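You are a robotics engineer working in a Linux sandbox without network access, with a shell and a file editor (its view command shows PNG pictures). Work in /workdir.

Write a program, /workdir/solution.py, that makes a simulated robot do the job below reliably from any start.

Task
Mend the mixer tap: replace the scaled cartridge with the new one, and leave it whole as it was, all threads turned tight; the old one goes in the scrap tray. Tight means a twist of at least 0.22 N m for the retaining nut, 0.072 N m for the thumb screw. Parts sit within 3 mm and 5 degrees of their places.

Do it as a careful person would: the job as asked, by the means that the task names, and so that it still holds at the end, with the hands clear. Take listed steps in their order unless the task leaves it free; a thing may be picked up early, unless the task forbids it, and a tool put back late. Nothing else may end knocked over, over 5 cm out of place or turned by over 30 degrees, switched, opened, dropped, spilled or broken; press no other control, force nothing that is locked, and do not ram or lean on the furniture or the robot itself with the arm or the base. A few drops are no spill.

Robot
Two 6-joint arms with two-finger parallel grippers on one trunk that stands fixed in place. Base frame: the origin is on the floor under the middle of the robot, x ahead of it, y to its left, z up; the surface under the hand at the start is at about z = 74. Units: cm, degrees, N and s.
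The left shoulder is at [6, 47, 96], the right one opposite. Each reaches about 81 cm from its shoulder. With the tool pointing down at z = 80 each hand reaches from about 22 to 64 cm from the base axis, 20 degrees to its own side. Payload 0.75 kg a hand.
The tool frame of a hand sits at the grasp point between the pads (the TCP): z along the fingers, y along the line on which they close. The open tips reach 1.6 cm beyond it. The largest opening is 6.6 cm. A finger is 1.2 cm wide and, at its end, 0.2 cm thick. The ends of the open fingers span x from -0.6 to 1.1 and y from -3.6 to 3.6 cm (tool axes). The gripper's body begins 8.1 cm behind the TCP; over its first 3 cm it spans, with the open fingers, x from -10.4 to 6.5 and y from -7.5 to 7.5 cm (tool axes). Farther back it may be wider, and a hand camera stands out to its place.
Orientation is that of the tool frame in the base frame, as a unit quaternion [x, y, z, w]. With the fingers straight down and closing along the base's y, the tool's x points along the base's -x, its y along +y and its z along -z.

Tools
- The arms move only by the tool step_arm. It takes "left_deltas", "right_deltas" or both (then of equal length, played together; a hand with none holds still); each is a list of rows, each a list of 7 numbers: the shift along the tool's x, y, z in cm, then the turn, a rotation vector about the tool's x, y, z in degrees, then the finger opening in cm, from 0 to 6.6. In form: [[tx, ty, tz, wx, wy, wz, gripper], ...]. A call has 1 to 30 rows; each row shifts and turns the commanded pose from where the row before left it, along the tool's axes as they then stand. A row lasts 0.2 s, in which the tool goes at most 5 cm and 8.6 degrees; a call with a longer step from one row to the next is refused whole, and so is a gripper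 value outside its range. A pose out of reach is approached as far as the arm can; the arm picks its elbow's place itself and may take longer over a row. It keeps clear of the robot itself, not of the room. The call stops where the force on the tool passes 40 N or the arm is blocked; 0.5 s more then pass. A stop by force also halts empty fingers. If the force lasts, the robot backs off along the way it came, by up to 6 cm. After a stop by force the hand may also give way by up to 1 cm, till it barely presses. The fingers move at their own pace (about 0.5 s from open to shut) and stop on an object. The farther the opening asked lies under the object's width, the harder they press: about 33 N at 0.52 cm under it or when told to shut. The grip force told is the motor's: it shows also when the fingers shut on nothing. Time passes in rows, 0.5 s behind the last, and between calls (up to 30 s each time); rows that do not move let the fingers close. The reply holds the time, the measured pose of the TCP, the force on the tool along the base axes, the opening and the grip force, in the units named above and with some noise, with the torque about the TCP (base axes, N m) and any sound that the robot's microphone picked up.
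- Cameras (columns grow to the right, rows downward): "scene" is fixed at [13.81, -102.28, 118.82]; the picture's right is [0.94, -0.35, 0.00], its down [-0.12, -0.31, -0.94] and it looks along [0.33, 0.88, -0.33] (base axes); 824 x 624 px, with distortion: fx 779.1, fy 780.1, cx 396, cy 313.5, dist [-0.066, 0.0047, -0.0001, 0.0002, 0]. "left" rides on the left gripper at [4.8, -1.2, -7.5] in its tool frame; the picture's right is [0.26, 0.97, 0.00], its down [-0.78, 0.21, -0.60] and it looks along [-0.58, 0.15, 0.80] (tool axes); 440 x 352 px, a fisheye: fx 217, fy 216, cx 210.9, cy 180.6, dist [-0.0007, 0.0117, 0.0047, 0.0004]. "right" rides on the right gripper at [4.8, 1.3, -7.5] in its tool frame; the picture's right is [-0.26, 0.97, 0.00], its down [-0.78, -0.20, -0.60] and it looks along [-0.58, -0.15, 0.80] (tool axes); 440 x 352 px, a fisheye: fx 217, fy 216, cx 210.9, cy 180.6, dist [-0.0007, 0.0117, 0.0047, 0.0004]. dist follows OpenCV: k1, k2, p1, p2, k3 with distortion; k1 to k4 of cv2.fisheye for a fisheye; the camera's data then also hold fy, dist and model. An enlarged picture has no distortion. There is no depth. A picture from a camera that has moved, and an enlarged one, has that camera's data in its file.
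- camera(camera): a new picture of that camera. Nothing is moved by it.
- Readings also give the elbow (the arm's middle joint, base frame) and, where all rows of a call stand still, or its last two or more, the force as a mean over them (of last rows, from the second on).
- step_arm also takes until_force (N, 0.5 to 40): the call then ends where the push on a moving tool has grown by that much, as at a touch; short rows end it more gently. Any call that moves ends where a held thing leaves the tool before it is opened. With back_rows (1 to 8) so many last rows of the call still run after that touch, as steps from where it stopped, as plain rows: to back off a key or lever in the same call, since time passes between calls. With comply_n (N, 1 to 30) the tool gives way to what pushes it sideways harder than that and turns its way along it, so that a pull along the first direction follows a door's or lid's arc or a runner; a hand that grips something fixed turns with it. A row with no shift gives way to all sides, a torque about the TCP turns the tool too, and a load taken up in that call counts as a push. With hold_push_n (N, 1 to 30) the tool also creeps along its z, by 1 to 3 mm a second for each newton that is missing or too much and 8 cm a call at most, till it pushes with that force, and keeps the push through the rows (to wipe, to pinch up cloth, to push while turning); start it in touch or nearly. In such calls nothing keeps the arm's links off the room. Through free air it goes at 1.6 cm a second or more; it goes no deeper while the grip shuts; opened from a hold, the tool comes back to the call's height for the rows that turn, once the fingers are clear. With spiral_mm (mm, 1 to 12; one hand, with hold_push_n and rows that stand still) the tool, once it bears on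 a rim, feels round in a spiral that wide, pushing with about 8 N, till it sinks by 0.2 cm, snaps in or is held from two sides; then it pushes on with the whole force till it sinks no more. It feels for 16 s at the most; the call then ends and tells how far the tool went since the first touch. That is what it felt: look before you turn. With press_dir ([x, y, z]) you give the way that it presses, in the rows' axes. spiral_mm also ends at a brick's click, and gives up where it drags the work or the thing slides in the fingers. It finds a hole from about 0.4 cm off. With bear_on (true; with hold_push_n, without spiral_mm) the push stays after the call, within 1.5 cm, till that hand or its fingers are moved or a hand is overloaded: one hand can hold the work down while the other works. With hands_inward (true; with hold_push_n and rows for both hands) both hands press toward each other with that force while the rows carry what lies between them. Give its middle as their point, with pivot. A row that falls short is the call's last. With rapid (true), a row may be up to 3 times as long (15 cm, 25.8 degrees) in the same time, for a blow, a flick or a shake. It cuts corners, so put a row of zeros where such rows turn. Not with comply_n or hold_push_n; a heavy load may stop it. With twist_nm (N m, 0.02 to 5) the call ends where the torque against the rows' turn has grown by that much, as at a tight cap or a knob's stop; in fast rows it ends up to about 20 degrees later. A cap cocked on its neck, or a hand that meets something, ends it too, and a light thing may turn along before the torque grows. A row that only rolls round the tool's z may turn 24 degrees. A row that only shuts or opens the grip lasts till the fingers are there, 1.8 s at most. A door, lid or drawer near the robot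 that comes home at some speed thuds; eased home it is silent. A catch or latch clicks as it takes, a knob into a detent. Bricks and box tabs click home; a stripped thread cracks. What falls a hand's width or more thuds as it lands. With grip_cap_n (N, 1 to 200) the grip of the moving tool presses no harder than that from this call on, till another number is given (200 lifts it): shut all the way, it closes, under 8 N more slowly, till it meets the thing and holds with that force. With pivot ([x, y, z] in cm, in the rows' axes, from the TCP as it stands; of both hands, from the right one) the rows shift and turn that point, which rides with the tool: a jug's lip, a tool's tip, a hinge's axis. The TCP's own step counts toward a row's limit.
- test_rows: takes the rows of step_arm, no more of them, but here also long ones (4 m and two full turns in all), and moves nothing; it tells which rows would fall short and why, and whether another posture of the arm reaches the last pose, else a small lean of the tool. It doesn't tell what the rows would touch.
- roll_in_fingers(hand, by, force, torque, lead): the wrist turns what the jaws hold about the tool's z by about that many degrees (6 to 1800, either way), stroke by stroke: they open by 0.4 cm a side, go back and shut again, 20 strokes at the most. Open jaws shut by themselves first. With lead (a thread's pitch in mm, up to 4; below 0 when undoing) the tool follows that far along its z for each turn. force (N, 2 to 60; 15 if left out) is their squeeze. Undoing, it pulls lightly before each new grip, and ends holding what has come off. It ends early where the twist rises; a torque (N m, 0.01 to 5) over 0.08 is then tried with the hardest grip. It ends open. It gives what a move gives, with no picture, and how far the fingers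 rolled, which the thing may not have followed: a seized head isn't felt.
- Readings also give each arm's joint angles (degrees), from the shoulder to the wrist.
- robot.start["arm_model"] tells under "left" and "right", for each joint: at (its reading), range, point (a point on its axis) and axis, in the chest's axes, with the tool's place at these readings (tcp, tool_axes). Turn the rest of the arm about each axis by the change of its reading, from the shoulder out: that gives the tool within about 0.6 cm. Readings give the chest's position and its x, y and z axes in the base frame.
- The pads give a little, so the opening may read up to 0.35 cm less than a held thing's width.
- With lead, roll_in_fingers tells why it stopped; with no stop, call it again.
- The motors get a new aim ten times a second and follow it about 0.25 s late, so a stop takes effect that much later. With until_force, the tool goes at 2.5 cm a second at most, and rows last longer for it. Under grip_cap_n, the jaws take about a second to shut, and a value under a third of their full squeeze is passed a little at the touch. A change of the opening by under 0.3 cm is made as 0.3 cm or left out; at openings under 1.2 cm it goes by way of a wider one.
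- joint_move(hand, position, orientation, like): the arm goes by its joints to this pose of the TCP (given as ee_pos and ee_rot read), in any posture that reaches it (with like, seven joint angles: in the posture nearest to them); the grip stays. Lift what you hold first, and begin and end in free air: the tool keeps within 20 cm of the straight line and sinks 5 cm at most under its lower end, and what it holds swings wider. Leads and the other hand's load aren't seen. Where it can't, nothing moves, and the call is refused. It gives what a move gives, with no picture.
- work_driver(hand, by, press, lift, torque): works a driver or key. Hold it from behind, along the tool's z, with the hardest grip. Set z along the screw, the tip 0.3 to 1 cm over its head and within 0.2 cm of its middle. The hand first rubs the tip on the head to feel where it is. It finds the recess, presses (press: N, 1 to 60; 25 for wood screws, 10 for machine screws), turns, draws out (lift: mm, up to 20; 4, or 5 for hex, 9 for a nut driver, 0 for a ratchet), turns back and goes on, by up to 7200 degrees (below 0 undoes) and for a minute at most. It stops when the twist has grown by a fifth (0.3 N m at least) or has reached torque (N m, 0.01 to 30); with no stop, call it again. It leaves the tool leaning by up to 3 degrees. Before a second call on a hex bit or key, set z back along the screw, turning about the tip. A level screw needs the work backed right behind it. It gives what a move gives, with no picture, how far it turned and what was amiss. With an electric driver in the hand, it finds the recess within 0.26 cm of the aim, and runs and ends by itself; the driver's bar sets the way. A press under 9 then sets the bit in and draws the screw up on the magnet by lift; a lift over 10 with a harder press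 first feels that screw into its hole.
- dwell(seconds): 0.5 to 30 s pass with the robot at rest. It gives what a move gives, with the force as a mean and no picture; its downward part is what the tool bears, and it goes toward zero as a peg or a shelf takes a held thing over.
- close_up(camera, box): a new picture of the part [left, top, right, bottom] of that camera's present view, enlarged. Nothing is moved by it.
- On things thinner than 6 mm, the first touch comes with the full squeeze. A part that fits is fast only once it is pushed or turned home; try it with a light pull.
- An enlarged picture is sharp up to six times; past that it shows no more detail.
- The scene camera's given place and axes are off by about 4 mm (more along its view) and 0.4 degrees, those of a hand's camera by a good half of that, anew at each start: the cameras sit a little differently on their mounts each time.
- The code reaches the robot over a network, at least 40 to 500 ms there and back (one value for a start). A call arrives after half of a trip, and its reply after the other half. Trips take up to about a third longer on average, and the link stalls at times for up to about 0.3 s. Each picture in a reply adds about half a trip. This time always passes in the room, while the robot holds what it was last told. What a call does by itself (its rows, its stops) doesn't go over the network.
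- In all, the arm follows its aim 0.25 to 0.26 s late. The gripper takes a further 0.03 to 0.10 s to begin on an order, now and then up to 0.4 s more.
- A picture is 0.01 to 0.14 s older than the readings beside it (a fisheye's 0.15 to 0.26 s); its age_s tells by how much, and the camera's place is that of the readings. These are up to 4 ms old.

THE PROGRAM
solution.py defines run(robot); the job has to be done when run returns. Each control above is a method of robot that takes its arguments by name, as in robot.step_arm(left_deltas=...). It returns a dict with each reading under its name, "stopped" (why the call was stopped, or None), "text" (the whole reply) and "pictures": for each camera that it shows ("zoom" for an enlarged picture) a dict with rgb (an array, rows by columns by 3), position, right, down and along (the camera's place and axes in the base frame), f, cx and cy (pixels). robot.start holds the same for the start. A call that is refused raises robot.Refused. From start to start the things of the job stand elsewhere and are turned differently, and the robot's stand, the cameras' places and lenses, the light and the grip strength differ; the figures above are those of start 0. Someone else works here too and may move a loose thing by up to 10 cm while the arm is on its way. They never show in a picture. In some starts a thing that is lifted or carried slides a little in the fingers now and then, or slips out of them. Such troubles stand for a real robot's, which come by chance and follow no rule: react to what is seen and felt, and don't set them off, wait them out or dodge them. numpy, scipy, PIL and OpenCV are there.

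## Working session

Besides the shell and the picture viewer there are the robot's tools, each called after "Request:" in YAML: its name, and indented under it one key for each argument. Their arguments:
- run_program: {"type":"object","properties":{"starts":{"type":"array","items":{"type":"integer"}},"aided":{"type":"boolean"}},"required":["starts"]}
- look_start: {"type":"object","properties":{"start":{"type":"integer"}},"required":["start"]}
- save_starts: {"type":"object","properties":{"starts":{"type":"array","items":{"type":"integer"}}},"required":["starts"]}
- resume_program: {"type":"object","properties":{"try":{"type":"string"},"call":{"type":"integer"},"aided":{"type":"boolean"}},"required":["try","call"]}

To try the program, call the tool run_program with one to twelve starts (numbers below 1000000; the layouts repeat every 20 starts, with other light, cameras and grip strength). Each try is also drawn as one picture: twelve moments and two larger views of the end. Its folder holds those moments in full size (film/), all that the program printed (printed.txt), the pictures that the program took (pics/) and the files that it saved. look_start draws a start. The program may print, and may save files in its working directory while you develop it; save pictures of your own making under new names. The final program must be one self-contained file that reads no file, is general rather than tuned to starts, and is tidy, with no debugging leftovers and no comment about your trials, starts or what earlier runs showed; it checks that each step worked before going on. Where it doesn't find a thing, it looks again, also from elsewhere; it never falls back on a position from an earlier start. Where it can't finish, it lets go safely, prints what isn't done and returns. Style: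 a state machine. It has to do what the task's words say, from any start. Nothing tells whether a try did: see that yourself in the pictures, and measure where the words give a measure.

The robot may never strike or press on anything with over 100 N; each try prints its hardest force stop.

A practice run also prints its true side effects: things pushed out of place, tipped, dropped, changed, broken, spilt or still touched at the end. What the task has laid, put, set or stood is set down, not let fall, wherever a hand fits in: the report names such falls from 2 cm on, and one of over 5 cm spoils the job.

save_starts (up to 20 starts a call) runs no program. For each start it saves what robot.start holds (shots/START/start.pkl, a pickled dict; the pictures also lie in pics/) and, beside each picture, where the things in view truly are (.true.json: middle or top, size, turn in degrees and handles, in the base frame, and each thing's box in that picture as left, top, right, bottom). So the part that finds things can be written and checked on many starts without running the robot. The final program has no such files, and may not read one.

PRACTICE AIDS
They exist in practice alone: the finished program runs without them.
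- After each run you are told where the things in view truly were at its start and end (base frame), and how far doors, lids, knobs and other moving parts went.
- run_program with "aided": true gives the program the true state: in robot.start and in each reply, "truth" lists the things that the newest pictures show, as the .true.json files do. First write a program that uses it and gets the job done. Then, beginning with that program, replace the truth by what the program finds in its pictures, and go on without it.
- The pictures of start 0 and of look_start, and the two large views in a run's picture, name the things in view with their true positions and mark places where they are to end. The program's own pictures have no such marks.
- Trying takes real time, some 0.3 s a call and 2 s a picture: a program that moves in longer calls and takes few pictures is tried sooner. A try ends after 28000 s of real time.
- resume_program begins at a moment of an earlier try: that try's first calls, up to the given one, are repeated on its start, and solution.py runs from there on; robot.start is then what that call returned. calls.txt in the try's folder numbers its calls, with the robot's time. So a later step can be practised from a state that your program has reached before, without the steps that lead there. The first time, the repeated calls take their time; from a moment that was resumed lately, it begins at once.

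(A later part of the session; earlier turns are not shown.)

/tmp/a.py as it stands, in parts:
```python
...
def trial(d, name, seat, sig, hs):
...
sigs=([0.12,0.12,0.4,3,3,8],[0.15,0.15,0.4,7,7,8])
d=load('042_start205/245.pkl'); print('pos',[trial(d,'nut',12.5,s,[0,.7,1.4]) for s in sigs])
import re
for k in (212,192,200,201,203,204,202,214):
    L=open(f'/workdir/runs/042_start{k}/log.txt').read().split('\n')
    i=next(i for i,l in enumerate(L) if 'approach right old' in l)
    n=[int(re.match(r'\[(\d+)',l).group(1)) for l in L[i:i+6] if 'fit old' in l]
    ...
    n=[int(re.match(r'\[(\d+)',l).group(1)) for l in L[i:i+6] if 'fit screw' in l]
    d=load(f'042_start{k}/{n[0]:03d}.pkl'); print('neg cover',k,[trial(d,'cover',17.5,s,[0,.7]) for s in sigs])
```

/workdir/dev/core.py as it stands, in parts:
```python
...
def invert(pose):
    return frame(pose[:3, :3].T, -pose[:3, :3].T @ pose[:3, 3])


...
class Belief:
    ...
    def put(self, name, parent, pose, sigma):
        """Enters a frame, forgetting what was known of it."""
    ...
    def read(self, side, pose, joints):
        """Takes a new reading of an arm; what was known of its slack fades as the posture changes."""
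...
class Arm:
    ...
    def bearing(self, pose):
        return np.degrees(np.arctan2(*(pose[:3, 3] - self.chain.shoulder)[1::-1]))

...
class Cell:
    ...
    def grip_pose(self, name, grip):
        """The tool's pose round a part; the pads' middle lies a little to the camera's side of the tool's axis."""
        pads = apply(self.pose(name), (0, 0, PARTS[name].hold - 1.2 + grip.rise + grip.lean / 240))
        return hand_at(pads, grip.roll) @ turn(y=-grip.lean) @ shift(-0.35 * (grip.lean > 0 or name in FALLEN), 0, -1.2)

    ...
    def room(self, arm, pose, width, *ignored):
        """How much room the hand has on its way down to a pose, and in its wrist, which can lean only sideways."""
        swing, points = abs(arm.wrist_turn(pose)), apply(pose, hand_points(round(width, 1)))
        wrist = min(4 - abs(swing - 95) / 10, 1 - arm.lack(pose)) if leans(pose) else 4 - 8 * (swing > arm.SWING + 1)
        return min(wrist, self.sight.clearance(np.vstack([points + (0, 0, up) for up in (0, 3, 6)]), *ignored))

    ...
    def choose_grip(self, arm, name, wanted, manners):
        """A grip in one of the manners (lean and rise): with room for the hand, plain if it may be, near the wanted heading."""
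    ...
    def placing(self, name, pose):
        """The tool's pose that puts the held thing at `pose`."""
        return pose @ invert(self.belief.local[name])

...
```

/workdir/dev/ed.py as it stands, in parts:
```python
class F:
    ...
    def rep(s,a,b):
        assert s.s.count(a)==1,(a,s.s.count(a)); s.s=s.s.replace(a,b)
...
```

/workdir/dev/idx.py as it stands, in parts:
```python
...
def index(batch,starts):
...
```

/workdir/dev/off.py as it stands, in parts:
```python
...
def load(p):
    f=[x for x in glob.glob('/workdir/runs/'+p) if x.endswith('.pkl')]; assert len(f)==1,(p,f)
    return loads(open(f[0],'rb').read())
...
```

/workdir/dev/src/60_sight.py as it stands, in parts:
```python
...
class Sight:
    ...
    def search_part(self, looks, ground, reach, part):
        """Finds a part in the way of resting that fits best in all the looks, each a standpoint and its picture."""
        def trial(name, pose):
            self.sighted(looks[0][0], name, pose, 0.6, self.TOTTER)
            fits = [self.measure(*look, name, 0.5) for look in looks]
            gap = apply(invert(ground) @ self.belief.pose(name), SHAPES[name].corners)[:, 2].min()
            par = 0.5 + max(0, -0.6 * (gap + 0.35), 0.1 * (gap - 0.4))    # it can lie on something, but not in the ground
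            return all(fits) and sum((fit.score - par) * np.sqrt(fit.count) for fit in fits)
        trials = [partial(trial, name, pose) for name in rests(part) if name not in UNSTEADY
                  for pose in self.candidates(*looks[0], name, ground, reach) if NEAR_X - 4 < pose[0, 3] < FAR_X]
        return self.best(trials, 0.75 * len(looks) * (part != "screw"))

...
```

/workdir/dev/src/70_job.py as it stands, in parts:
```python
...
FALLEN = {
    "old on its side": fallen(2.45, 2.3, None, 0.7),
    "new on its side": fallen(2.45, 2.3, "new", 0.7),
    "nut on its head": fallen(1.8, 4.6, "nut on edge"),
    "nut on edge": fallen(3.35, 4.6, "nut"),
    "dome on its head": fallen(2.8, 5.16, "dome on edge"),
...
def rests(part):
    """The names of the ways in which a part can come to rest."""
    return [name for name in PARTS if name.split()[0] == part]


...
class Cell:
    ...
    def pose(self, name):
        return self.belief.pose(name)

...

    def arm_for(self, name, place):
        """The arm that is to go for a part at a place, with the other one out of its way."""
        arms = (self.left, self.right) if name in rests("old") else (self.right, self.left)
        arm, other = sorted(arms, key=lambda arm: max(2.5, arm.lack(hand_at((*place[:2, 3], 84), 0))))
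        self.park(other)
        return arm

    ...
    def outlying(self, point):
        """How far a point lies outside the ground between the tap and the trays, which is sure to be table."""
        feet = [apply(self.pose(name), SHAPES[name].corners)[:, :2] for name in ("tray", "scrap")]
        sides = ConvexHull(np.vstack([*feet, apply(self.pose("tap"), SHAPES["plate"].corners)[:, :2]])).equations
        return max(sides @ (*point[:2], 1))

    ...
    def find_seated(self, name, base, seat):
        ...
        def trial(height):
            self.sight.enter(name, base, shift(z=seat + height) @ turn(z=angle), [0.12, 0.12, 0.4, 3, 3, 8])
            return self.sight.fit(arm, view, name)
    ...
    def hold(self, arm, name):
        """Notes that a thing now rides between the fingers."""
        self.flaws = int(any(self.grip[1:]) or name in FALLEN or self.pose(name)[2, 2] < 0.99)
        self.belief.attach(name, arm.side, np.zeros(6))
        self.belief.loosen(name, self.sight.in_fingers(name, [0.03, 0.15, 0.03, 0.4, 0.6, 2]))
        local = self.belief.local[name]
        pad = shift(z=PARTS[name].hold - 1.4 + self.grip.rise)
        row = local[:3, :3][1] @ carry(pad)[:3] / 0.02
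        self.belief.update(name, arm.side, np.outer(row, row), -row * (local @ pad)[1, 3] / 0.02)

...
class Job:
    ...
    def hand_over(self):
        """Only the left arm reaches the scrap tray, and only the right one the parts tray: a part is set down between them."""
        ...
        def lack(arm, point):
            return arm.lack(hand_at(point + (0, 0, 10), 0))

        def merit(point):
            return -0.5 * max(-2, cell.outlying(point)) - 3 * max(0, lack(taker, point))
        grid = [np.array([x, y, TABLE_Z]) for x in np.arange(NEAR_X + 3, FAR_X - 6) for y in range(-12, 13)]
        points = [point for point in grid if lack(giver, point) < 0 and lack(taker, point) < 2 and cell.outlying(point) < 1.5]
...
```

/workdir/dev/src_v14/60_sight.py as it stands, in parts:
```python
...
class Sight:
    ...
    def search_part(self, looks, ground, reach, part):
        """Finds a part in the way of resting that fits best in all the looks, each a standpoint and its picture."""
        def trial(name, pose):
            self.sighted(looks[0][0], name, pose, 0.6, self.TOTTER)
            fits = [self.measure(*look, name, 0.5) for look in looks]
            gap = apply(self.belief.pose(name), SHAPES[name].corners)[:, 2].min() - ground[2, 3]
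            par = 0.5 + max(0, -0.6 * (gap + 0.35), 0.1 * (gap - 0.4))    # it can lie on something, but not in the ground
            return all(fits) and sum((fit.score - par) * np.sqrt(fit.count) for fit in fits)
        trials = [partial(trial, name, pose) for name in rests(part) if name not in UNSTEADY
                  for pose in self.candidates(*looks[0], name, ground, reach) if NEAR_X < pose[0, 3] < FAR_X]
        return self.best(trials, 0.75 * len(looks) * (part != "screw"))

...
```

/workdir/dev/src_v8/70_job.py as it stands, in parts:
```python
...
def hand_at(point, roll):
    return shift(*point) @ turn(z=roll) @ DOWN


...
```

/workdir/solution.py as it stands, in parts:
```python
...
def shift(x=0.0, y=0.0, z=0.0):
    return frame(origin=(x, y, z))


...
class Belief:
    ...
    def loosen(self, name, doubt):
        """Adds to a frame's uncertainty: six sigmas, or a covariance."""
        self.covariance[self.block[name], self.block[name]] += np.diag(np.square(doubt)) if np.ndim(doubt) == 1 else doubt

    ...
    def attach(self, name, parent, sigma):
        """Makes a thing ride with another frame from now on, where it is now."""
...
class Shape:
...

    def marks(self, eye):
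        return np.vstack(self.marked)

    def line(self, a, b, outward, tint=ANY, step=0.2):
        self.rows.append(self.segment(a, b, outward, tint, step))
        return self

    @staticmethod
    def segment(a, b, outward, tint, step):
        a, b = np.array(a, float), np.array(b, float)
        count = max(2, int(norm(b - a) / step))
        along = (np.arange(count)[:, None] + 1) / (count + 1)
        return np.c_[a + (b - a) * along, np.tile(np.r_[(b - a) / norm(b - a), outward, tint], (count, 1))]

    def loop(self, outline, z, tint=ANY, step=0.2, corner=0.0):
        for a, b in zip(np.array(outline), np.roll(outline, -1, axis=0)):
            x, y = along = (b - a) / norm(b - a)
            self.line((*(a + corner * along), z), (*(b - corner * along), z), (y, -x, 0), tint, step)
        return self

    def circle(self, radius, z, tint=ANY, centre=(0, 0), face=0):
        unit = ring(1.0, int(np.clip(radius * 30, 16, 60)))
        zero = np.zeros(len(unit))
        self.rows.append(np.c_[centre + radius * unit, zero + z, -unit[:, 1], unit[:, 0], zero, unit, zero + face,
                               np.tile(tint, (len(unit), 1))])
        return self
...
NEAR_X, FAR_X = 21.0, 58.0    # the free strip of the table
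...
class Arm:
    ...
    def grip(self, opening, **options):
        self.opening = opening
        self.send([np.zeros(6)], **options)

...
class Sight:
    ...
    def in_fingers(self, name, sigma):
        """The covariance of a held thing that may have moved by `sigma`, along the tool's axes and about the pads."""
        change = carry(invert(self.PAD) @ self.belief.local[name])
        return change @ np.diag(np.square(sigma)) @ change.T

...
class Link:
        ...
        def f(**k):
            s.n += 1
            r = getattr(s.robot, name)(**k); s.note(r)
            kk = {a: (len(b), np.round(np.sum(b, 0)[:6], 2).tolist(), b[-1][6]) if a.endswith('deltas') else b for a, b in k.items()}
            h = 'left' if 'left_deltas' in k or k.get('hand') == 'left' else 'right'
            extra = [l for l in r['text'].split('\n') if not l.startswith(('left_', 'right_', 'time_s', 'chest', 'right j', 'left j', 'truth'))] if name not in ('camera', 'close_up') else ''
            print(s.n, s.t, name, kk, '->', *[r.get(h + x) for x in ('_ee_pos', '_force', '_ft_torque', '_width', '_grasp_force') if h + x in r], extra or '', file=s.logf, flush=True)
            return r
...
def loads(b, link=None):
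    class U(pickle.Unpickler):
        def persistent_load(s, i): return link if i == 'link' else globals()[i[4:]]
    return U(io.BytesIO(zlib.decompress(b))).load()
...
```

```bash
cd /workdir/runs/042_start192; n=$(grep -n "old was not found" log.txt | head -1 | cut -d: -f1); sed -n "$((n-60)),${n}p" log.txt | cut -c1-120 | awk '{print $1,$4,$5,$6,$7,$8,$9,$10,$11,$12,$13}' | tail -50
```

```text
[318 old FAIL n 289 share 0.07 0.17 sur 4.4 [
[318 old FAIL n 334 share 0.31 0.30 sur 2.3 [
[318 old FAIL n 291 share 0.29 0.29 sur 3.5 [
[318 old FAIL n 309 share 0.34 0.32 sur 2.3 [-0.05
[318 old FAIL n 321 share 0.30 0.28 sur 3.3 [1.32
[323 old on its side FAIL n 153 share 0.27 0.31
[323 old on its side FAIL n 149 share 0.30 0.34
[323 old on its side OK n 157 share 0.54 0.53
[323 old on its side FAIL n 150 share 0.15 0.43
[323 old on its side FAIL n 158 share 0.38 0.18
[323 old on its side FAIL n 134 share 0.36 0.38
[323 old on its side FAIL n 154 share 0.41 0.41
[323 old on its side FAIL n 148 share 0.18 0.17
[323 old FAIL n 325 share 0.24 0.15 sur 3.4 [
[323 old FAIL n 304 share 0.35 0.35 sur 2.2 [1.06
[323 old FAIL n 307 share 0.16 0.16 sur 2.6 [-0.09
[323 old FAIL n 313 share 0.23 0.31 sur 1.9 [0.78
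[323 old FAIL n 300 share 0.20 0.18 sur 1.8 [-0.76
[323 old FAIL n 296 share 0.34 0.39 sur 2.3 [
[325 old on its side FAIL n 153 share 0.50 0.46
[325 old on its side FAIL n 114 share 0.34 0.31
[325 old on its side FAIL n 154 share 0.33 0.31
[325 old on its side FAIL n 151 share 0.12 0.27
[325 old on its side FAIL n 158 share 0.30 0.30
[325 old on its side FAIL n 109 share 0.36 0.39
[325 old on its side FAIL n 135 share 0.37 0.35
[325 old on its side FAIL n 81 share 0.26 0.28
[327 old on its side FAIL n 146 share 0.39 0.42
[327 old on its side FAIL n 154 share 0.45 0.48
[327 old on its side FAIL n 158 share 0.32 0.41
[327 old on its side FAIL n 143 share 0.27 0.25
[327 old on its side FAIL n 158 share 0.19 0.34
[327 old on its side FAIL n 148 share 0.16 0.20
[327 old on its side FAIL n 156 share 0.22 0.22
[327 old on its side FAIL n 154 share 0.34 0.33
[327 old FAIL n 310 share 0.22 0.20 sur 3.8 [
[327 old FAIL n 292 share 0.17 0.23 sur 4.0 [
[327 old FAIL n 268 share 0.15 0.14 sur 3.3 [
[327 old FAIL n 292 share 0.16 0.17 sur 3.1 [
[329 old on its side FAIL n 147 share 0.17 0.17
[329 old on its side FAIL n 142 share 0.47 0.47
[329 old on its side FAIL n 149 share 0.19 0.19
[329 old on its side FAIL n 151 share 0.37 0.27
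[329 old on its side FAIL n 143 share 0.22 0.21
[329 old on its side FAIL n 157 share 0.38 0.39
[329 old on its side FAIL n 142 share 0.31 0.35
[329 old on its side FAIL n 0 share 0.00 0.00
[329 old FAIL n 297 share 0.18 0.22 sur 1.5 [
[329 old FAIL n 323 share 0.15 0.08 sur 2.2 [
[329 SETBACK the old was not found | truth {} 
```

```bash
cd /workdir/dev; for k in 212 200 203 204; do echo $k; grep -n "identify old ->\|choose_grip.*old\|STATE [a-z_]* \[\]" ../runs/042_start$k/log.txt | cut -c1-130 | tail -12 | grep -v resume; done; cat > /tmp/b.py <<'E'
src=open('/tmp/a.py').read(); exec(src[:src.index("d=load('042_start205")])
import re
for k in (212,192,200,201,203,204):
    L=open(f'/workdir/runs/042_start{k}/log.txt').read().split('\n')
    for under,name,seat,hs in (('nut','dome',12.4,[0,.7,1.4,2.1]),('dome','lever',15.2,[0,.7,1.4,2.1]),('lever','screw',17.5,[0,.7,1.4])):
        i=next(i for i,l in enumerate(L) if 'approach right '+under in l)
        n=[int(re.match(r'\[(\d+)',l).group(1)) for l in L[i:i+6] if 'fit '+under in l]
        d=load(f'042_start{k}/{n[0]:03d}.pkl'); print('neg',name,k,[tuple(map(float,trial(d,name,seat,s,hs))) for s in sigs])
E
timeout 100 python3 /tmp/b.py 2>&1 | grep -v Deprec | sort
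```

```text
212
397:[323 687s]   choose_grip right old on its side 53.73 -> [106.7   0.    0.7] wt 53 room 1.1
399:[325 689s]   choose_grip right old on its side 53.73 -> [107.1   0.    0.7] wt 53 room 1.1
406:[339 705s] == STATE hand_over [] 138 MB 02:29:08
414:[355 738s] == STATE take_over [] 138 MB 02:29:54
417:[358 745s]   choose_grip left old on its side -53.28 -> [-59.   0.   0.] wt -6 room 2.9
419:[360 748s]   choose_grip left old on its side -53.28 -> [-58.8   0.    0. ] wt -5 room 2.8
427:[372 760s] == STATE scrap [] 138 MB 02:30:20
437:[388 785s] == STATE fetch [] 138 MB 02:30:53
200
359:[320 714s]   choose_grip right old 45.17 -> [10.  0.  0.] wt -35 room 4.0
372:[322 716s]   choose_grip right old 45.17 -> [32.9  0.   0. ] wt -12 room 4.0
380:[333 740s] == STATE hand_over [] 138 MB 02:28:20
388:[347 770s] == STATE take_over [] 138 MB 02:29:03
391:[350 776s]   choose_grip left old -58.25 -> [301.4   0.    0. ] wt -0 room 3.8
404:[352 779s]   choose_grip left old -58.25 -> [301.6   0.    0. ] wt -0 room 3.8
411:[361 798s] == STATE scrap [] 138 MB 02:29:49
421:[377 827s] == STATE fetch [] 138 MB 02:30:27
203
251:[245 398s] == STATE hand_over [] 138 MB 02:18:48
256:[247 405s] == STATE recover [] 138 MB 02:18:57
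259:[255 414s] == STATE retrieve [] 138 MB 02:19:05
380:[315 658s] == STATE take_over [] 138 MB 02:27:37
383:[318 668s]   choose_grip left old on its side -57.94 -> [-65.5   0.    0.7] wt -8 room 1.3
385:[320 672s]   choose_grip left old on its side -57.94 -> [-65.7   0.    0.7] wt -8 room 1.4
392:[330 683s] == STATE scrap [] 138 MB 02:28:10
402:[346 708s] == STATE fetch [] 138 MB 02:28:51
204
256:[245 405s] == STATE recover [] 138 MB 02:19:52
259:[253 415s] == STATE retrieve [] 138 MB 02:20:01
291:[271 476s]   identify old -> ('old on its side', array([49.27, 11.16, 74.07]), -35, 91) {}
293:[272 491s] == STATE take_over [] 138 MB 02:22:39
296:[275 497s]   choose_grip left old on its side -39.63 -> [-124.7    0.     0. ] wt -84 room 4.0
298:[277 502s]   choose_grip left old on its side -39.63 -> [-124.7    0.     0. ] wt -84 room 3.7
305:[288 515s] == STATE scrap [] 138 MB 02:23:11
315:[303 543s] == STATE fetch [] 138 MB 02:23:59
neg dome 192 [(0.5, 0.56, 1.0, 0.26), (0.52, 0.57, 1.0, 0.28)]
neg dome 200 [(0.38, 0.42, 5.0, -0.08), (0.43, 0.47, 5.0, 0.03)]
neg dome 201 [(0.4, 0.42, 4.0, -0.03), (0.4, 0.41, 6.0, -0.02)]
neg dome 203 [(0.45, 0.52, 0.0, 0.22), (0.48, 0.52, 0.0, 0.21)]
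neg dome 204 [(0.39, 0.44, 2.0, -0.07), (0.43, 0.45, 4.0, -0.09)]
neg dome 212 [(0.43, 0.52, 1.0, 0.27), (0.39, 0.53, 1.0, 0.31)]
neg lever 192 [(0.0,), (0.27, 0.37, 25.0, -0.83)]
neg lever 200 [(0.0,), (0.25, 0.32, 20.0, 1.55)]
neg lever 201 [(0.31, 0.45, 2.0, -1.93), (0.32, 0.39, 19.0, 1.35)]
neg lever 203 [(0.0,), (0.0,)]
neg lever 204 [(0.33, 0.48, 4.0, -2.05), (0.29, 0.32, 17.0, 0.85)]
neg lever 212 [(0.35, 0.48, 1.0, -1.95), (0.24, 0.33, 20.0, -0.96)]
neg screw 192 [(0.31, 0.36, 2.0, 1.4), (0.34, 0.38, 6.0, 1.48)]
neg screw 200 [(0.36, 0.36, 1.0, 1.28), (0.41, 0.42, 3.0, 1.12)]
neg screw 201 [(0.25, 0.3, 3.0, 1.08), (0.24, 0.32, 13.0, 0.67)]
neg screw 203 [(0.36, 0.42, 4.0, 0.72), (0.38, 0.42, 8.0, 0.76)]
neg screw 204 [(0.31, 0.32, 1.0, 1.22), (0.31, 0.32, 7.0, 1.32)]
neg screw 212 [(0.0,), (0.29, 0.3, 6.0, 0.93)]
```

```bash
cd /workdir/dev; python3 - <<'E'
from ed import F
with F('src/70_job.py') as f:
    f.rep('[0.12, 0.12, 0.4, 3, 3, 8]','[0.15, 0.15, 0.4, 7, 7, 8]')
    f.rep('''        self.flaws = int(any(self.grip[1:]) or name in FALLEN or self.pose(name)[2, 2] < 0.99)
        self.belief.attach(name, arm.side, np.zeros(6))
        self.belief.loosen(name, self.sight.in_fingers(name, [0.03, 0.15, 0.03, 0.4, 0.6, 2]))
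''','''        askew = max(0.0, np.degrees(np.arccos(min(1.0, self.pose(name)[2, 2]))) - 8)    # the fingers may have righted it
        self.flaws = int(any(self.grip[1:]) or name in FALLEN or askew > 0)
        self.belief.attach(name, arm.side, np.zeros(6))
        self.belief.loosen(name, self.sight.in_fingers(name, [0.03, 0.15, 0.03, 0.4 + askew, 0.6 + askew / 3, 2]))
''')
    f.rep('''    def arm_for(self, name, place):
        """The arm that is to go for a part at a place, with the other one out of its way."""
        arms = (self.left, self.right) if name in rests("old") else (self.right, self.left)
        arm, other = sorted(arms, key=lambda arm: max(2.5, arm.lack(hand_at((*place[:2, 3], 84), 0))))
''','''    @staticmethod
    def cramped(arm, name, point):
        """Whether the trunk keeps an arm from getting down to a fallen part on the other arm's side."""
        return name in FALLEN and point[0] < NEAR_X + 7 and point[1] * arm.chain.shoulder[1] < 0

    def arm_for(self, name, place):
        """The arm that is to go for a part at a place, with the other one out of its way."""
        def strain(arm):
            return max(2.5, arm.lack(hand_at((*place[:2, 3], 84), 0))) + 2 * self.cramped(arm, name, place[:2, 3])
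        arm, other = sorted((self.left, self.right) if name in rests("old") else (self.right, self.left), key=strain)
''')
    f.rep('''            return -0.5 * max(-2, cell.outlying(point)) - 3 * max(0, lack(taker, point))
''','''            cramped = any(cell.cramped(arm, name, point) for arm in (giver, taker))
            return -0.5 * max(-2, cell.outlying(point)) - 3 * max(0, lack(taker, point)) - 10 * cramped
''')
E
python3 chk.py; cd /workdir; python3 dev/build.py; python3 -m pyflakes solution.py 2>/dev/null; cd dev; python3 - <<'E' 2>&1 | grep -v Deprec
exec(open('/workdir/dev/off.py').read())
n,tr,J,name=loads(open('/workdir/runs/042_start201/state_293_take_over.bin','rb').read())
c=J.cell; c.park=lambda a:None
print(c.arm_for('old on its side',c.pose('old on its side')).side, c.arm_for('old',c.pose('old on its side')).side, c.arm_for('nut',shift(30,-40,74)).side)
c.hold(c.left,'old on its side'); print(c.flaws)
c.set_down=lambda a,n,p: print(a.side,n,p[:3,3]); J.hand_over()
E
rm -rf src_v15; cp -r src src_v15; cp /workdir/solution.py solution_043.py; grep -c "" /workdir/solution.py; grep -n "open(\|pickle\|say(" /workdir/solution.py
```

```text
long lines []
right left right
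1
left old on its side [24. -2. 74.]
1989
```

```bash
cd /workdir/dev; cat > /tmp/c.py <<'E'
exec(open('/workdir/dev/off.py').read())
for k,st in ((201,'293'),(214,'447')):
    n,tr,J,name=loads(open(f'/workdir/runs/042_start{k}/state_{st}_take_over.bin','rb').read())
    c=J.cell; c.park=lambda a:None; nm='old on its side'; arm=c.right
    c.choose_grip(arm,nm,arm.bearing(c.pose(nm)),[(0,0),(0,.7),(30,0),(48,0)]); print(c.grip)
    G=c.grip_pose(nm,c.grip); c.belief.put(nm,'right',invert(G)@c.pose(nm),np.full(6,.01)); arm.width=2.3
    c.set_down=lambda a,n,p: print(a.side,n,p[:3,3],'room',c.room(a,c.placing(n,p),3.9)); J.hand_over()
E
python3 /tmp/c.py 2>&1 | grep -v Deprec
```

```text
Traceback (most recent call last):
  File "/tmp/c.py", line 5, in <module>
    c.choose_grip(arm,nm,arm.bearing(c.pose(nm)),[(0,0),(0,.7),(30,0),(48,0)]); print(c.grip)
    ~~~~~~~~~~~~~^^^^^^^^^^^^^^^^^^^^^^^^^^^^^^^^^^^^^^^^^^^^^^^^^^^^^^^^^^^^^
  File "<string>", line 1441, in choose_grip
Setback: the old on its side leaves the hand no room
```

```bash
cd /workdir/dev; sed -i "s/((201,'293'),(214,'447'))/((214,'447'),)/" /tmp/c.py; python3 /tmp/c.py 2>&1 | grep -v Deprec
```

```text
Grip(roll=np.float64(105.95825782904764), lean=0, rise=0)
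right old on its side [24. -9. 74.] room 3.6018638102437395
```

```bash
cd /workdir/dev; python3 - <<'E'
from ed import F
with F('src/70_job.py') as f:
    f.rep('''    @staticmethod
    def cramped(arm, name, point):
        """Whether the trunk keeps an arm from getting down to a fallen part on the other arm's side."""
        return name in FALLEN and point[0] < NEAR_X + 7 and point[1] * arm.chain.shoulder[1] < 0

    def arm_for(self, name, place):
        """The arm that is to go for a part at a place, with the other one out of its way."""
        def strain(arm):
            return max(2.5, arm.lack(hand_at((*place[:2, 3], 84), 0))) + 2 * self.cramped(arm, name, place[:2, 3])
        arm, other = sorted((self.left, self.right) if name in rests("old") else (self.right, self.left), key=strain)
''','''    def arm_for(self, name, place):
        """The arm that is to go for a part at a place, with the other one out of its way."""
        arms = (self.left, self.right) if name in rests("old") else (self.right, self.left)
        arm, other = sorted(arms, key=lambda arm: max(2.5, arm.lack(hand_at((*place[:2, 3], 84), 0))))
''')
    f.rep('''            cramped = any(cell.cramped(arm, name, point) for arm in (giver, taker))
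            return -0.5 * max(-2, cell.outlying(point)) - 3 * max(0, lack(taker, point)) - 10 * cramped
''','''            return -0.5 * max(-2, cell.outlying(point)) - 3 * max(0, lack(taker, point))
''')
with F('src/60_sight.py') as f:
    f.rep('''if NEAR_X - 4 < pose[0, 3] < FAR_X]''','''if NEAR_X < pose[0, 3] < FAR_X]''')
E
diff -r src_v14 src; python3 chk.py; cd /workdir; python3 dev/build.py; python3 -c "import solution; print(solution.run)"; rm -rf __pycache__ dev/src_v15; cp -r dev/src dev/src_v15; cp solution.py dev/solution_043.py; grep -n "open(\|pickle\|say(" solution.py
```

```text
diff -r src_v14/30_shapes.py src/30_shapes.py
170a171,173
> RIM, SPOUT = shift(z=13.3), shift(0, -7, 9.95) @ turn(x=-7.7)    # the tops of the open tap, where a dropped part can stay
> 
> 
174c177
<     return shape.solid(prism(oblong(1.7, 5.8, -5.8), 6, 10.5)) if rough == 1 else shape
---
>     return shape.solid(apply(SPOUT, prism(oblong(1.7, 5.9, 1.2), -3.5, 0))) if rough == 1 else shape
diff -r src_v14/60_sight.py src/60_sight.py
135c135
<             gap = apply(self.belief.pose(name), SHAPES[name].corners)[:, 2].min() - ground[2, 3]
---
>             gap = apply(invert(ground) @ self.belief.pose(name), SHAPES[name].corners)[:, 2].min()
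diff -r src_v14/70_job.py src/70_job.py
241,242d240
<         if not self.stack and self.lies_on(part, "tap") and self.find_at(part, self.pose("neck") @ shift(z=0.9)):
<             return
252c250,251
<         raise NotFound(f"the {part} was not found")
---
>         if not any(self.find_at(part, self.pose("tap") @ perch) for perch in [RIM] * (not self.stack) + [SPOUT]):
>             raise NotFound(f"the {part} was not found")
265c264
<         ground = shift(*point) @ turn(z=arm.bearing(place) + 180)
---
>         ground = place @ turn(z=arm.bearing(place) + 180 - heading(place))
283c282
<             self.sight.enter(name, base, shift(z=seat + height) @ turn(z=angle), [0.12, 0.12, 0.4, 3, 3, 8])
---
>             self.sight.enter(name, base, shift(z=seat + height) @ turn(z=angle), [0.15, 0.15, 0.4, 7, 7, 8])
428c427,428
<         self.flaws = int(any(self.grip[1:]) or name in FALLEN or self.pose(name)[2, 2] < 0.99)
---
>         askew = max(0.0, np.degrees(np.arccos(min(1.0, self.pose(name)[2, 2]))) - 8)    # the fingers may have righted it
>         self.flaws = int(any(self.grip[1:]) or name in FALLEN or askew > 0)
430c430
<         self.belief.loosen(name, self.sight.in_fingers(name, [0.03, 0.15, 0.03, 0.4, 0.6, 2]))
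---
>         self.belief.loosen(name, self.sight.in_fingers(name, [0.03, 0.15, 0.03, 0.4 + askew, 0.6 + askew / 3, 2]))
long lines []
<function run at 0x7fa4d5ff4d60>
```

Request:
run_program:
  starts: [136,137,138,139,140,141,142,143,144,145,146,147]

```text
start 136: the program ran to its end; ended at 1150 s after 677 calls; force stops 0; side effects: none; picture: runs/043_start136/film.png
truly, at the start (base frame, cm): mixer body middle [36.8, -11.6, 80.7], turned -140.0 degrees; new cartridge middle [43.4, -53.2, 77.7], turned -105.0 degrees; mixer lever middle [35.9, -10.6, 90.7], turned -140.0 degrees; dome shroud middle [38.1, -13.1, 87.8], turned -140.0 degrees; screw cover middle [38.1, -13.1, 92.2], turned -140.0 degrees; scrap top [33.4, 22.9, 74.4], turned -73.0 degrees; scrap tray middle [33.4, 22.9, 75.5], turned -73.0 degrees; brown parts tray middle [37.8, -43.4, 74.8], turned -105.0 degrees; tap leaflet middle [67.1, -5.8, 87.3], turned -85.0 degrees
truly, at the end (base frame, cm): mixer body middle [36.5, -11.7, 80.7], turned -138.0 degrees; mixer lever middle [35.6, -10.6, 90.7], turned -138.0 degrees; dome shroud middle [37.8, -13.1, 87.8], turned -137.0 degrees; screw cover middle [37.8, -13.1, 92.2], turned -140.0 degrees; scaled cartridge middle [34.0, 21.6, 77.7], turned -130.0 degrees; scrap top [33.4, 22.9, 74.4], turned -73.0 degrees; brown parts tray middle [38.0, -43.3, 74.8], turned -106.0 degrees; scrap tray middle [33.4, 22.9, 75.5], turned -73.0 degrees

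start 137: the program ran to its end; ended at 1280 s after 689 calls; force stops 0; side effects: none; picture: runs/043_start137/film.png
truly, at the start (base frame, cm): mixer body middle [38.9, -13.3, 80.7], turned -115.0 degrees; new cartridge middle [54.8, -48.5, 77.7], turned -82.0 degrees; mixer lever middle [37.6, -12.7, 90.7], turned -115.0 degrees; dome shroud middle [40.6, -14.1, 87.8], turned -115.0 degrees; screw cover middle [40.6, -14.1, 92.2], turned -115.0 degrees; scrap top [40.5, 22.2, 74.4], turned -59.0 degrees; scrap tray middle [40.5, 22.2, 75.5], turned -59.0 degrees
truly, at the end (base frame, cm): mixer body middle [38.9, -13.3, 80.7], turned -115.0 degrees; mixer lever middle [37.6, -12.7, 90.7], turned -115.0 degrees; dome shroud middle [40.6, -14.1, 87.8], turned -112.0 degrees; screw cover middle [40.6, -14.1, 92.2], turned -113.0 degrees; scaled cartridge middle [41.2, 20.8, 77.7], turned -125.0 degrees; scrap top [40.5, 22.2, 74.4], turned -59.0 degrees; scrap tray middle [40.5, 22.2, 75.5], turned -59.0 degrees; brown parts tray middle [45.8, -41.7, 74.8], turned -82.0 degrees
fetch: the lever is not where it was

start 138: the program ran to its end; ended at 1018 s after 676 calls; force stops 0; side effects: none; picture: runs/043_start138/film.png
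truly, at the start (base frame, cm): mixer body middle [39.1, -14.3, 80.7], turned -110.0 degrees; new cartridge middle [48.9, -56.1, 77.7], turned -86.0 degrees; mixer lever middle [37.7, -13.8, 90.7], turned -110.0 degrees; dome shroud middle [40.9, -15.0, 87.8], turned -110.0 degrees; screw cover middle [40.9, -15.0, 92.2], turned -110.0 degrees; scrap top [35.6, 20.2, 74.4], turned -90.0 degrees; scrap tray middle [35.6, 20.2, 75.5], turned -90.0 degrees
truly, at the end (base frame, cm): mixer body middle [39.1, -14.3, 80.7], turned -110.0 degrees; mixer lever middle [37.8, -13.8, 90.7], turned -111.0 degrees; dome shroud middle [40.9, -15.0, 87.8], turned -110.0 degrees; screw cover middle [40.9, -15.0, 92.2], turned -110.0 degrees; scaled cartridge middle [35.6, 18.7, 77.7], turned -132.0 degrees; scrap top [35.6, 20.2, 74.4], turned -90.0 degrees; scrap tray middle [35.6, 20.2, 75.5], turned -90.0 degrees; brown parts tray middle [40.5, -48.6, 74.8], turned -87.0 degrees

start 139: the program ran to its end; ended at 1156 s after 764 calls; force stops 0; side effects: none; picture: runs/043_start139/film.png
truly, at the start (base frame, cm): mixer body middle [41.5, -8.7, 80.7], turned -157.0 degrees; new cartridge middle [45.8, -51.7, 77.7], turned -98.0 degrees; mixer lever middle [40.9, -7.4, 90.7], turned -157.0 degrees; dome shroud middle [42.2, -10.5, 87.8], turned -157.0 degrees; screw cover middle [42.2, -10.5, 92.2], turned -157.0 degrees; scrap top [37.0, 17.6, 74.4], turned -128.0 degrees; scrap tray middle [37.0, 17.6, 75.5], turned -128.0 degrees; brown parts tray middle [39.0, -42.7, 74.8], turned -98.0 degrees; tap leaflet middle [67.0, -12.5, 87.3], turned -86.0 degrees
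truly, at the end (base frame, cm): mixer body middle [41.5, -8.9, 80.7], turned -158.0 degrees; mixer lever middle [41.0, -7.6, 90.7], turned -159.0 degrees; dome shroud middle [42.2, -10.7, 87.8], turned -157.0 degrees; screw cover middle [42.2, -10.7, 92.2], turned -158.0 degrees; scaled cartridge middle [36.3, 16.5, 77.7], turned -133.0 degrees; scrap top [37.0, 17.6, 74.4], turned -128.0 degrees; brown parts tray middle [39.0, -42.6, 74.8], turned -98.0 degrees; scrap tray middle [37.0, 17.6, 75.5], turned -128.0 degrees
take_off: the old left the fingers
fetch: the new left the fingers

start 140: the program ran to its end; ended at 1122 s after 690 calls; force stops 0; side effects: none; picture: runs/043_start140/film.png
truly, at the start (base frame, cm): mixer body middle [39.0, -11.0, 80.7], turned -146.0 degrees; new cartridge middle [55.5, -55.8, 77.7], turned -88.0 degrees; mixer lever middle [38.2, -9.8, 90.7], turned -146.0 degrees; dome shroud middle [40.0, -12.6, 87.8], turned -146.0 degrees; screw cover middle [40.0, -12.6, 92.2], turned -146.0 degrees; scrap top [42.9, 16.4, 74.4], turned -79.0 degrees; scrap tray middle [42.9, 16.4, 75.5], turned -79.0 degrees
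truly, at the end (base frame, cm): mixer body middle [39.0, -11.0, 80.7], turned -147.0 degrees; mixer lever middle [38.3, -9.8, 90.7], turned -148.0 degrees; dome shroud middle [40.1, -12.6, 87.8], turned -145.0 degrees; screw cover middle [40.1, -12.6, 92.2], turned -152.0 degrees; scaled cartridge middle [43.3, 14.8, 77.7], turned -128.0 degrees; scrap top [42.9, 16.4, 74.4], turned -79.0 degrees; scrap tray middle [42.9, 16.4, 75.5], turned -79.0 degrees; brown parts tray middle [47.2, -48.1, 74.8], turned -88.0 degrees
fit: the nut left the fingers

start 141: the program ran to its end; ended at 1024 s after 681 calls; force stops 0; side effects: none; picture: runs/043_start141/film.png
truly, at the start (base frame, cm): mixer body middle [40.0, -13.9, 80.7], turned -102.0 degrees; new cartridge middle [49.6, -63.2, 77.7], turned -85.0 degrees; mixer lever middle [38.6, -13.6, 90.7], turned -102.0 degrees; dome shroud middle [41.9, -14.3, 87.8], turned -102.0 degrees; screw cover middle [41.9, -14.3, 92.2], turned -102.0 degrees; scrap top [35.3, 8.7, 74.4], turned -87.0 degrees; scrap tray middle [35.3, 8.7, 75.5], turned -87.0 degrees
truly, at the end (base frame, cm): mixer body middle [40.1, -14.0, 80.7], turned -103.0 degrees; mixer lever middle [38.7, -13.6, 90.7], turned -104.0 degrees; dome shroud middle [42.0, -14.4, 87.8], turned -103.0 degrees; screw cover middle [42.0, -14.4, 92.2], turned -106.0 degrees; scaled cartridge middle [35.4, 7.3, 77.7], turned -144.0 degrees; scrap top [35.3, 8.7, 74.4], turned -87.0 degrees; brown parts tray middle [41.2, -55.9, 74.8], turned -86.0 degrees; scrap tray middle [35.3, 8.7, 75.5], turned -87.0 degrees; tap leaflet middle [67.6, -28.2, 87.3], turned -92.0 degrees

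start 142: the program ran to its end; ended at 1298 s after 835 calls; force stops 0; side effects: none; picture: runs/043_start142/film.png
truly, at the start (base frame, cm): mixer body middle [37.7, 0.2, 80.7], turned -95.0 degrees; new cartridge middle [48.0, -47.1, 77.7], turned -105.0 degrees; mixer lever middle [36.3, 0.3, 90.7], turned -95.0 degrees; dome shroud middle [39.6, 0.0, 87.8], turned -95.0 degrees; screw cover middle [39.6, 0.0, 92.2], turned -95.0 degrees; scrap top [39.2, 26.3, 74.4], turned -111.0 degrees; scrap tray middle [39.2, 26.3, 75.5], turned -111.0 degrees
truly, at the end (base frame, cm): mixer body middle [38.0, -0.1, 80.7], turned -98.0 degrees; new cartridge middle [39.9, -0.4, 87.7], turned -99.0 degrees; mixer lever middle [36.6, 0.2, 90.7], turned -99.0 degrees; dome shroud middle [39.9, -0.4, 87.8], turned -97.0 degrees; screw cover middle [39.9, -0.4, 92.2], turned 63.0 degrees; scaled cartridge middle [38.9, 24.9, 77.7], turned -123.0 degrees; scrap top [39.2, 26.3, 74.4], turned -111.0 degrees; scrap tray middle [39.2, 26.3, 75.5], turned -111.0 degrees; brown parts tray middle [42.6, -37.3, 74.8], turned -105.0 degrees
take_off: the cover does not come off
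fit: the screw left the fingers

start 143: the program ran to its end; ended at 1048 s after 702 calls; force stops 0; side effects: none; picture: runs/043_start143/film.png
truly, at the start (base frame, cm): mixer body middle [41.6, -12.6, 80.7], turned -159.0 degrees; new cartridge middle [53.4, -53.6, 77.7], turned -87.0 degrees; mixer lever middle [41.1, -11.3, 90.7], turned -159.0 degrees; dome shroud middle [42.3, -14.4, 87.8], turned -159.0 degrees; screw cover middle [42.3, -14.4, 92.2], turned -159.0 degrees; scrap top [45.0, 18.3, 74.4], turned -62.0 degrees; scrap tray middle [45.0, 18.3, 75.5], turned -62.0 degrees
truly, at the end (base frame, cm): mixer body middle [41.6, -12.6, 80.7], turned -159.0 degrees; mixer lever middle [41.2, -11.3, 90.7], turned -160.0 degrees; dome shroud middle [42.3, -14.4, 87.8], turned -159.0 degrees; screw cover middle [42.3, -14.4, 92.2], turned -160.0 degrees; scaled cartridge middle [45.5, 17.0, 77.7], turned -128.0 degrees; scrap top [45.0, 18.3, 74.4], turned -62.0 degrees; brown parts tray middle [45.1, -46.1, 74.8], turned -87.0 degrees; scrap tray middle [45.0, 18.3, 75.5], turned -62.0 degrees
fetch: the new is not where it was

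start 144: the program ran to its end; ended at 1182 s after 715 calls; force stops 0; side effects: none; picture: runs/043_start144/film.png
truly, at the start (base frame, cm): mixer body middle [37.9, -12.7, 80.7], turned -132.0 degrees; new cartridge middle [44.9, -57.7, 77.7], turned -94.0 degrees; mixer lever middle [36.9, -11.8, 90.7], turned -132.0 degrees; dome shroud middle [39.4, -14.0, 87.8], turned -132.0 degrees; screw cover middle [39.4, -14.0, 92.2], turned -132.0 degrees; scrap top [35.8, 18.0, 74.4], turned -105.0 degrees; scrap tray middle [35.8, 18.0, 75.5], turned -105.0 degrees
truly, at the end (base frame, cm): mixer body middle [38.0, -12.8, 80.7], turned -133.0 degrees; mixer lever middle [37.0, -11.8, 90.7], turned -133.0 degrees; dome shroud middle [39.4, -14.1, 87.8], turned -134.0 degrees; screw cover middle [39.4, -14.1, 92.2], turned -134.0 degrees; scaled cartridge middle [35.2, 16.5, 77.7], turned -136.0 degrees; scrap top [35.8, 18.0, 74.4], turned -105.0 degrees; brown parts tray middle [37.8, -49.1, 74.8], turned -95.0 degrees; scrap tray middle [35.8, 18.0, 75.5], turned -105.0 degrees

start 145: the program ran to its end; ended at 1101 s after 711 calls; force stops 0; side effects: none; picture: runs/043_start145/film.png
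truly, at the start (base frame, cm): mixer body middle [42.7, -7.4, 80.7], turned -175.0 degrees; new cartridge middle [44.7, -59.0, 77.7], turned -100.0 degrees; mixer lever middle [42.5, -6.0, 90.7], turned -175.0 degrees; dome shroud middle [42.9, -9.4, 87.8], turned -175.0 degrees; screw cover middle [42.9, -9.4, 92.2], turned -175.0 degrees; scrap top [36.2, 16.2, 74.4], turned -87.0 degrees; scrap tray middle [36.2, 16.2, 75.5], turned -87.0 degrees; tap leaflet middle [66.3, -18.2, 87.3], turned -94.0 degrees
truly, at the end (base frame, cm): mixer body middle [42.7, -7.4, 80.7], turned -175.0 degrees; mixer lever middle [42.7, -6.1, 90.7], turned -176.0 degrees; dome shroud middle [42.9, -9.4, 87.8], turned -176.0 degrees; screw cover middle [42.9, -9.4, 92.2], turned -174.0 degrees; scaled cartridge middle [36.2, 14.8, 77.7], turned -136.0 degrees; scrap top [36.2, 16.2, 74.4], turned -87.0 degrees; brown parts tray middle [38.2, -49.7, 74.8], turned -100.0 degrees; scrap tray middle [36.2, 16.2, 75.5], turned -87.0 degrees

start 146: the program ran to its end; ended at 1246 s after 678 calls; force stops 0; side effects: none; picture: runs/043_start146/film.png
truly, at the start (base frame, cm): mixer body middle [37.5, -9.4, 80.7], turned -142.0 degrees; new cartridge middle [44.3, -52.3, 77.7], turned -107.0 degrees; mixer lever middle [36.7, -8.3, 90.7], turned -142.0 degrees; dome shroud middle [38.7, -10.9, 87.8], turned -142.0 degrees; screw cover middle [38.7, -10.9, 92.2], turned -142.0 degrees; scrap top [34.4, 20.6, 74.4], turned -94.0 degrees; scrap tray middle [34.4, 20.6, 75.5], turned -94.0 degrees
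truly, at the end (base frame, cm): mixer body middle [37.6, -9.4, 80.7], turned -142.0 degrees; mixer lever middle [36.8, -8.3, 90.7], turned -142.0 degrees; dome shroud middle [38.8, -10.9, 87.8], turned -142.0 degrees; screw cover middle [38.8, -10.9, 92.2], turned -143.0 degrees; scaled cartridge middle [34.4, 18.9, 77.7], turned -134.0 degrees; scrap top [34.4, 20.6, 74.4], turned -94.0 degrees; brown parts tray middle [39.0, -42.3, 74.8], turned -107.0 degrees; scrap tray middle [34.4, 20.6, 75.5], turned -94.0 degrees

start 147: the program ran to its end; ended at 1216 s after 743 calls; force stops 0; side effects: none; picture: runs/043_start147/film.png
truly, at the start (base frame, cm): mixer body middle [44.1, -7.9, 80.7], turned -153.0 degrees; new cartridge middle [43.8, -47.0, 77.7], turned -98.0 degrees; mixer lever middle [43.4, -6.7, 90.7], turned -153.0 degrees; dome shroud middle [44.9, -9.7, 87.8], turned -153.0 degrees; screw cover middle [44.9, -9.7, 92.2], turned -153.0 degrees; scrap top [36.3, 25.1, 74.4], turned -100.0 degrees; brown parts tray middle [37.1, -37.9, 74.8], turned -98.0 degrees; scrap tray middle [36.3, 25.1, 75.5], turned -100.0 degrees
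truly, at the end (base frame, cm): mixer body middle [44.1, -7.9, 80.7], turned -153.0 degrees; new cartridge middle [45.0, -9.6, 87.7], turned -155.0 degrees; mixer lever middle [43.5, -6.6, 90.7], turned -155.0 degrees; dome shroud middle [44.9, -9.7, 87.8], turned -153.0 degrees; screw cover middle [44.9, -9.7, 92.2], turned -155.0 degrees; scaled cartridge middle [36.2, 23.6, 77.7], turned -127.0 degrees; scrap top [36.3, 25.1, 74.4], turned -100.0 degrees; brown parts tray middle [37.1, -38.0, 74.8], turned -98.0 degrees; scrap tray middle [36.3, 25.1, 75.5], turned -100.0 degrees
put_aside: the dome left the fingers
```

```bash
cd /workdir/runs; ls 043_start142/film | head -20; tail -3 043_start142/calls.txt | cut -c1-250; grep -c "" 043_start142/calls.txt; cat /workdir/dev/mont.py; ls /workdir/dev/*.py | head -60
```

```text
00_0s.png
01_52s.png
02_91s.png
03_146s.png
04_210s.png
05_302s.png
06_418s.png
07_593s.png
08_783s.png
09_967s.png
10_1132s.png
11_1298s.png
833 1292.1 s close_up
834 1296.7 s step_arm
835 1297.7 s step_arm
835
import sys,cv2,numpy as np
out,cols,size=sys.argv[1],int(sys.argv[2]),int(sys.argv[3])
ims=[]
for f in sys.argv[4:]:
    im=cv2.imread(f); k=size/max(im.shape[:2]); im=cv2.resize(im,None,fx=k,fy=k,interpolation=cv2.INTER_AREA if k<1 else cv2.INTER_CUBIC)
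    cv2.putText(im,f.split('/')[-1][:-4],(3,14),0,0.5,(0,255,255),1)
    ims.append(im)
H=max(i.shape[0] for i in ims);W=max(i.shape[1] for i in ims)
ims=[cv2.copyMakeBorder(i,0,H-i.shape[0],0,W-i.shape[1],0) for i in ims]
while len(ims)%cols: ims.append(ims[0]*0)
cv2.imwrite(out,np.vstack([np.hstack(ims[i:i+cols]) for i in range(0,len(ims),cols)]),[1,92])
/workdir/dev/ba1.py
/workdir/dev/ba2.py
/workdir/dev/ba3.py
/workdir/dev/ba4.py
/workdir/dev/ba5.py
/workdir/dev/ba6.py
/workdir/dev/base0.py
/workdir/dev/build.py
/workdir/dev/chk.py
/workdir/dev/core.py
/workdir/dev/devlib.py
/workdir/dev/drift.py
/workdir/dev/ds.py
/workdir/dev/e1.py
/workdir/dev/e10.py
/workdir/dev/e11.py
/workdir/dev/e2.py
/workdir/dev/e3.py
/workdir/dev/e4.py
/workdir/dev/e5.py
/workdir/dev/e6.py
/workdir/dev/e7.py
/workdir/dev/e8.py
/workdir/dev/e9.py
/workdir/dev/ed.py
/workdir/dev/ev.py
/workdir/dev/exp1.py
/workdir/dev/exp2.py
/workdir/dev/exp3.py
/workdir/dev/exp4.py
/workdir/dev/exp5.py
/workdir/dev/hs.py
/workdir/dev/hy.py
/workdir/dev/id1.py
/workdir/dev/id2.py
/workdir/dev/id3.py
/workdir/dev/id3a.py
/workdir/dev/idx.py
/workdir/dev/kin0.py
/workdir/dev/lib0.py
/workdir/dev/mont.py
/workdir/dev/off.py
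/workdir/dev/plan.py
/workdir/dev/raw.py
/workdir/dev/reg_search.py
/workdir/dev/rep.py
/workdir/dev/seat1.py
/workdir/dev/solution_037.py
/workdir/dev/solution_043.py
/workdir/dev/tail.py
/workdir/dev/tip1.py
/workdir/dev/tip2.py
/workdir/dev/vis.py
/workdir/dev/vis0.py
```

View /workdir/runs/043_start142/film.png

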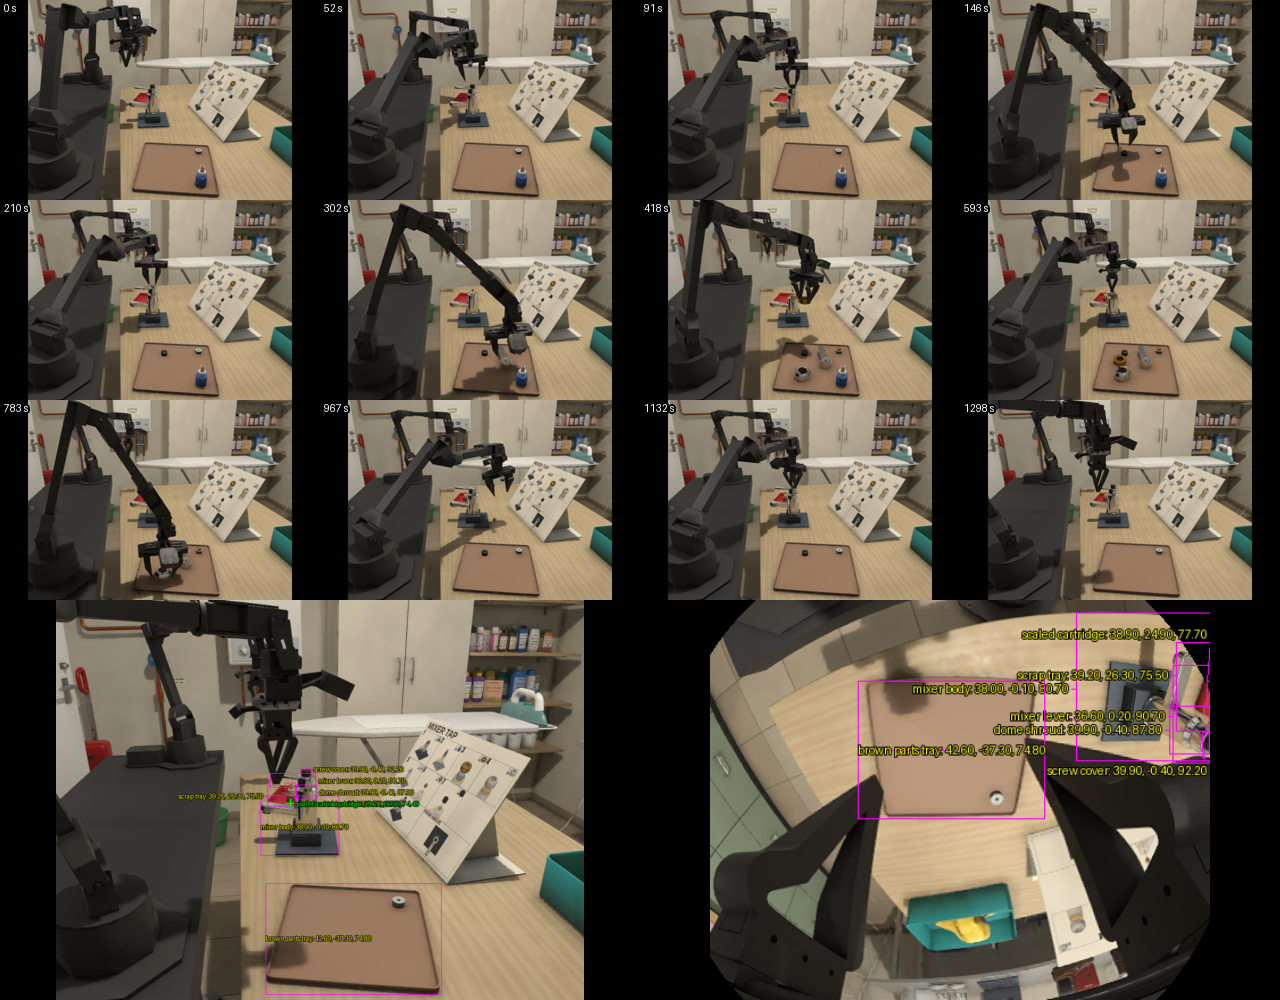

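```bash
cd /workdir/runs; python3 - <<'E'
import cv2,glob,numpy as np
A=[];B=[]
for k in range(136,148):
    f=sorted(glob.glob(f'043_start{k}/film/*'))[-1]; im=cv2.imread(f); h,w=im.shape[:2]
    im=cv2.resize(im[int(h*.22):,int(w*.15):int(w*.95)],(400,300),interpolation=cv2.INTER_AREA); cv2.putText(im,str(k),(4,20),0,.7,(0,255,255),2); A.append(im)
    f=sorted(glob.glob(f'043_start{k}/pics/*.png'))[-2]; im=cv2.resize(cv2.imread(f),(330,300),interpolation=cv2.INTER_AREA); cv2.putText(im,str(k)+' '+f.split('/')[-1][:3],(4,20),0,.7,(0,255,255),2); B.append(im)
cv2.imwrite('/tmp/ends.jpg',np.vstack([np.hstack(A[i:i+4]) for i in (0,4,8)]))
cv2.imwrite('/tmp/last.jpg',np.vstack([np.hstack(B[i:i+4]) for i in (0,4,8)]))
E
ls 043_start142; ls 043_start142/pics | wc -l; ls 043_start142/pics | tail -4
```

```text
calls.txt
film
film.png
pics
printed.txt
solution.py
314
890_zoom.json
890_zoom.png
891_zoom.json
891_zoom.png
```

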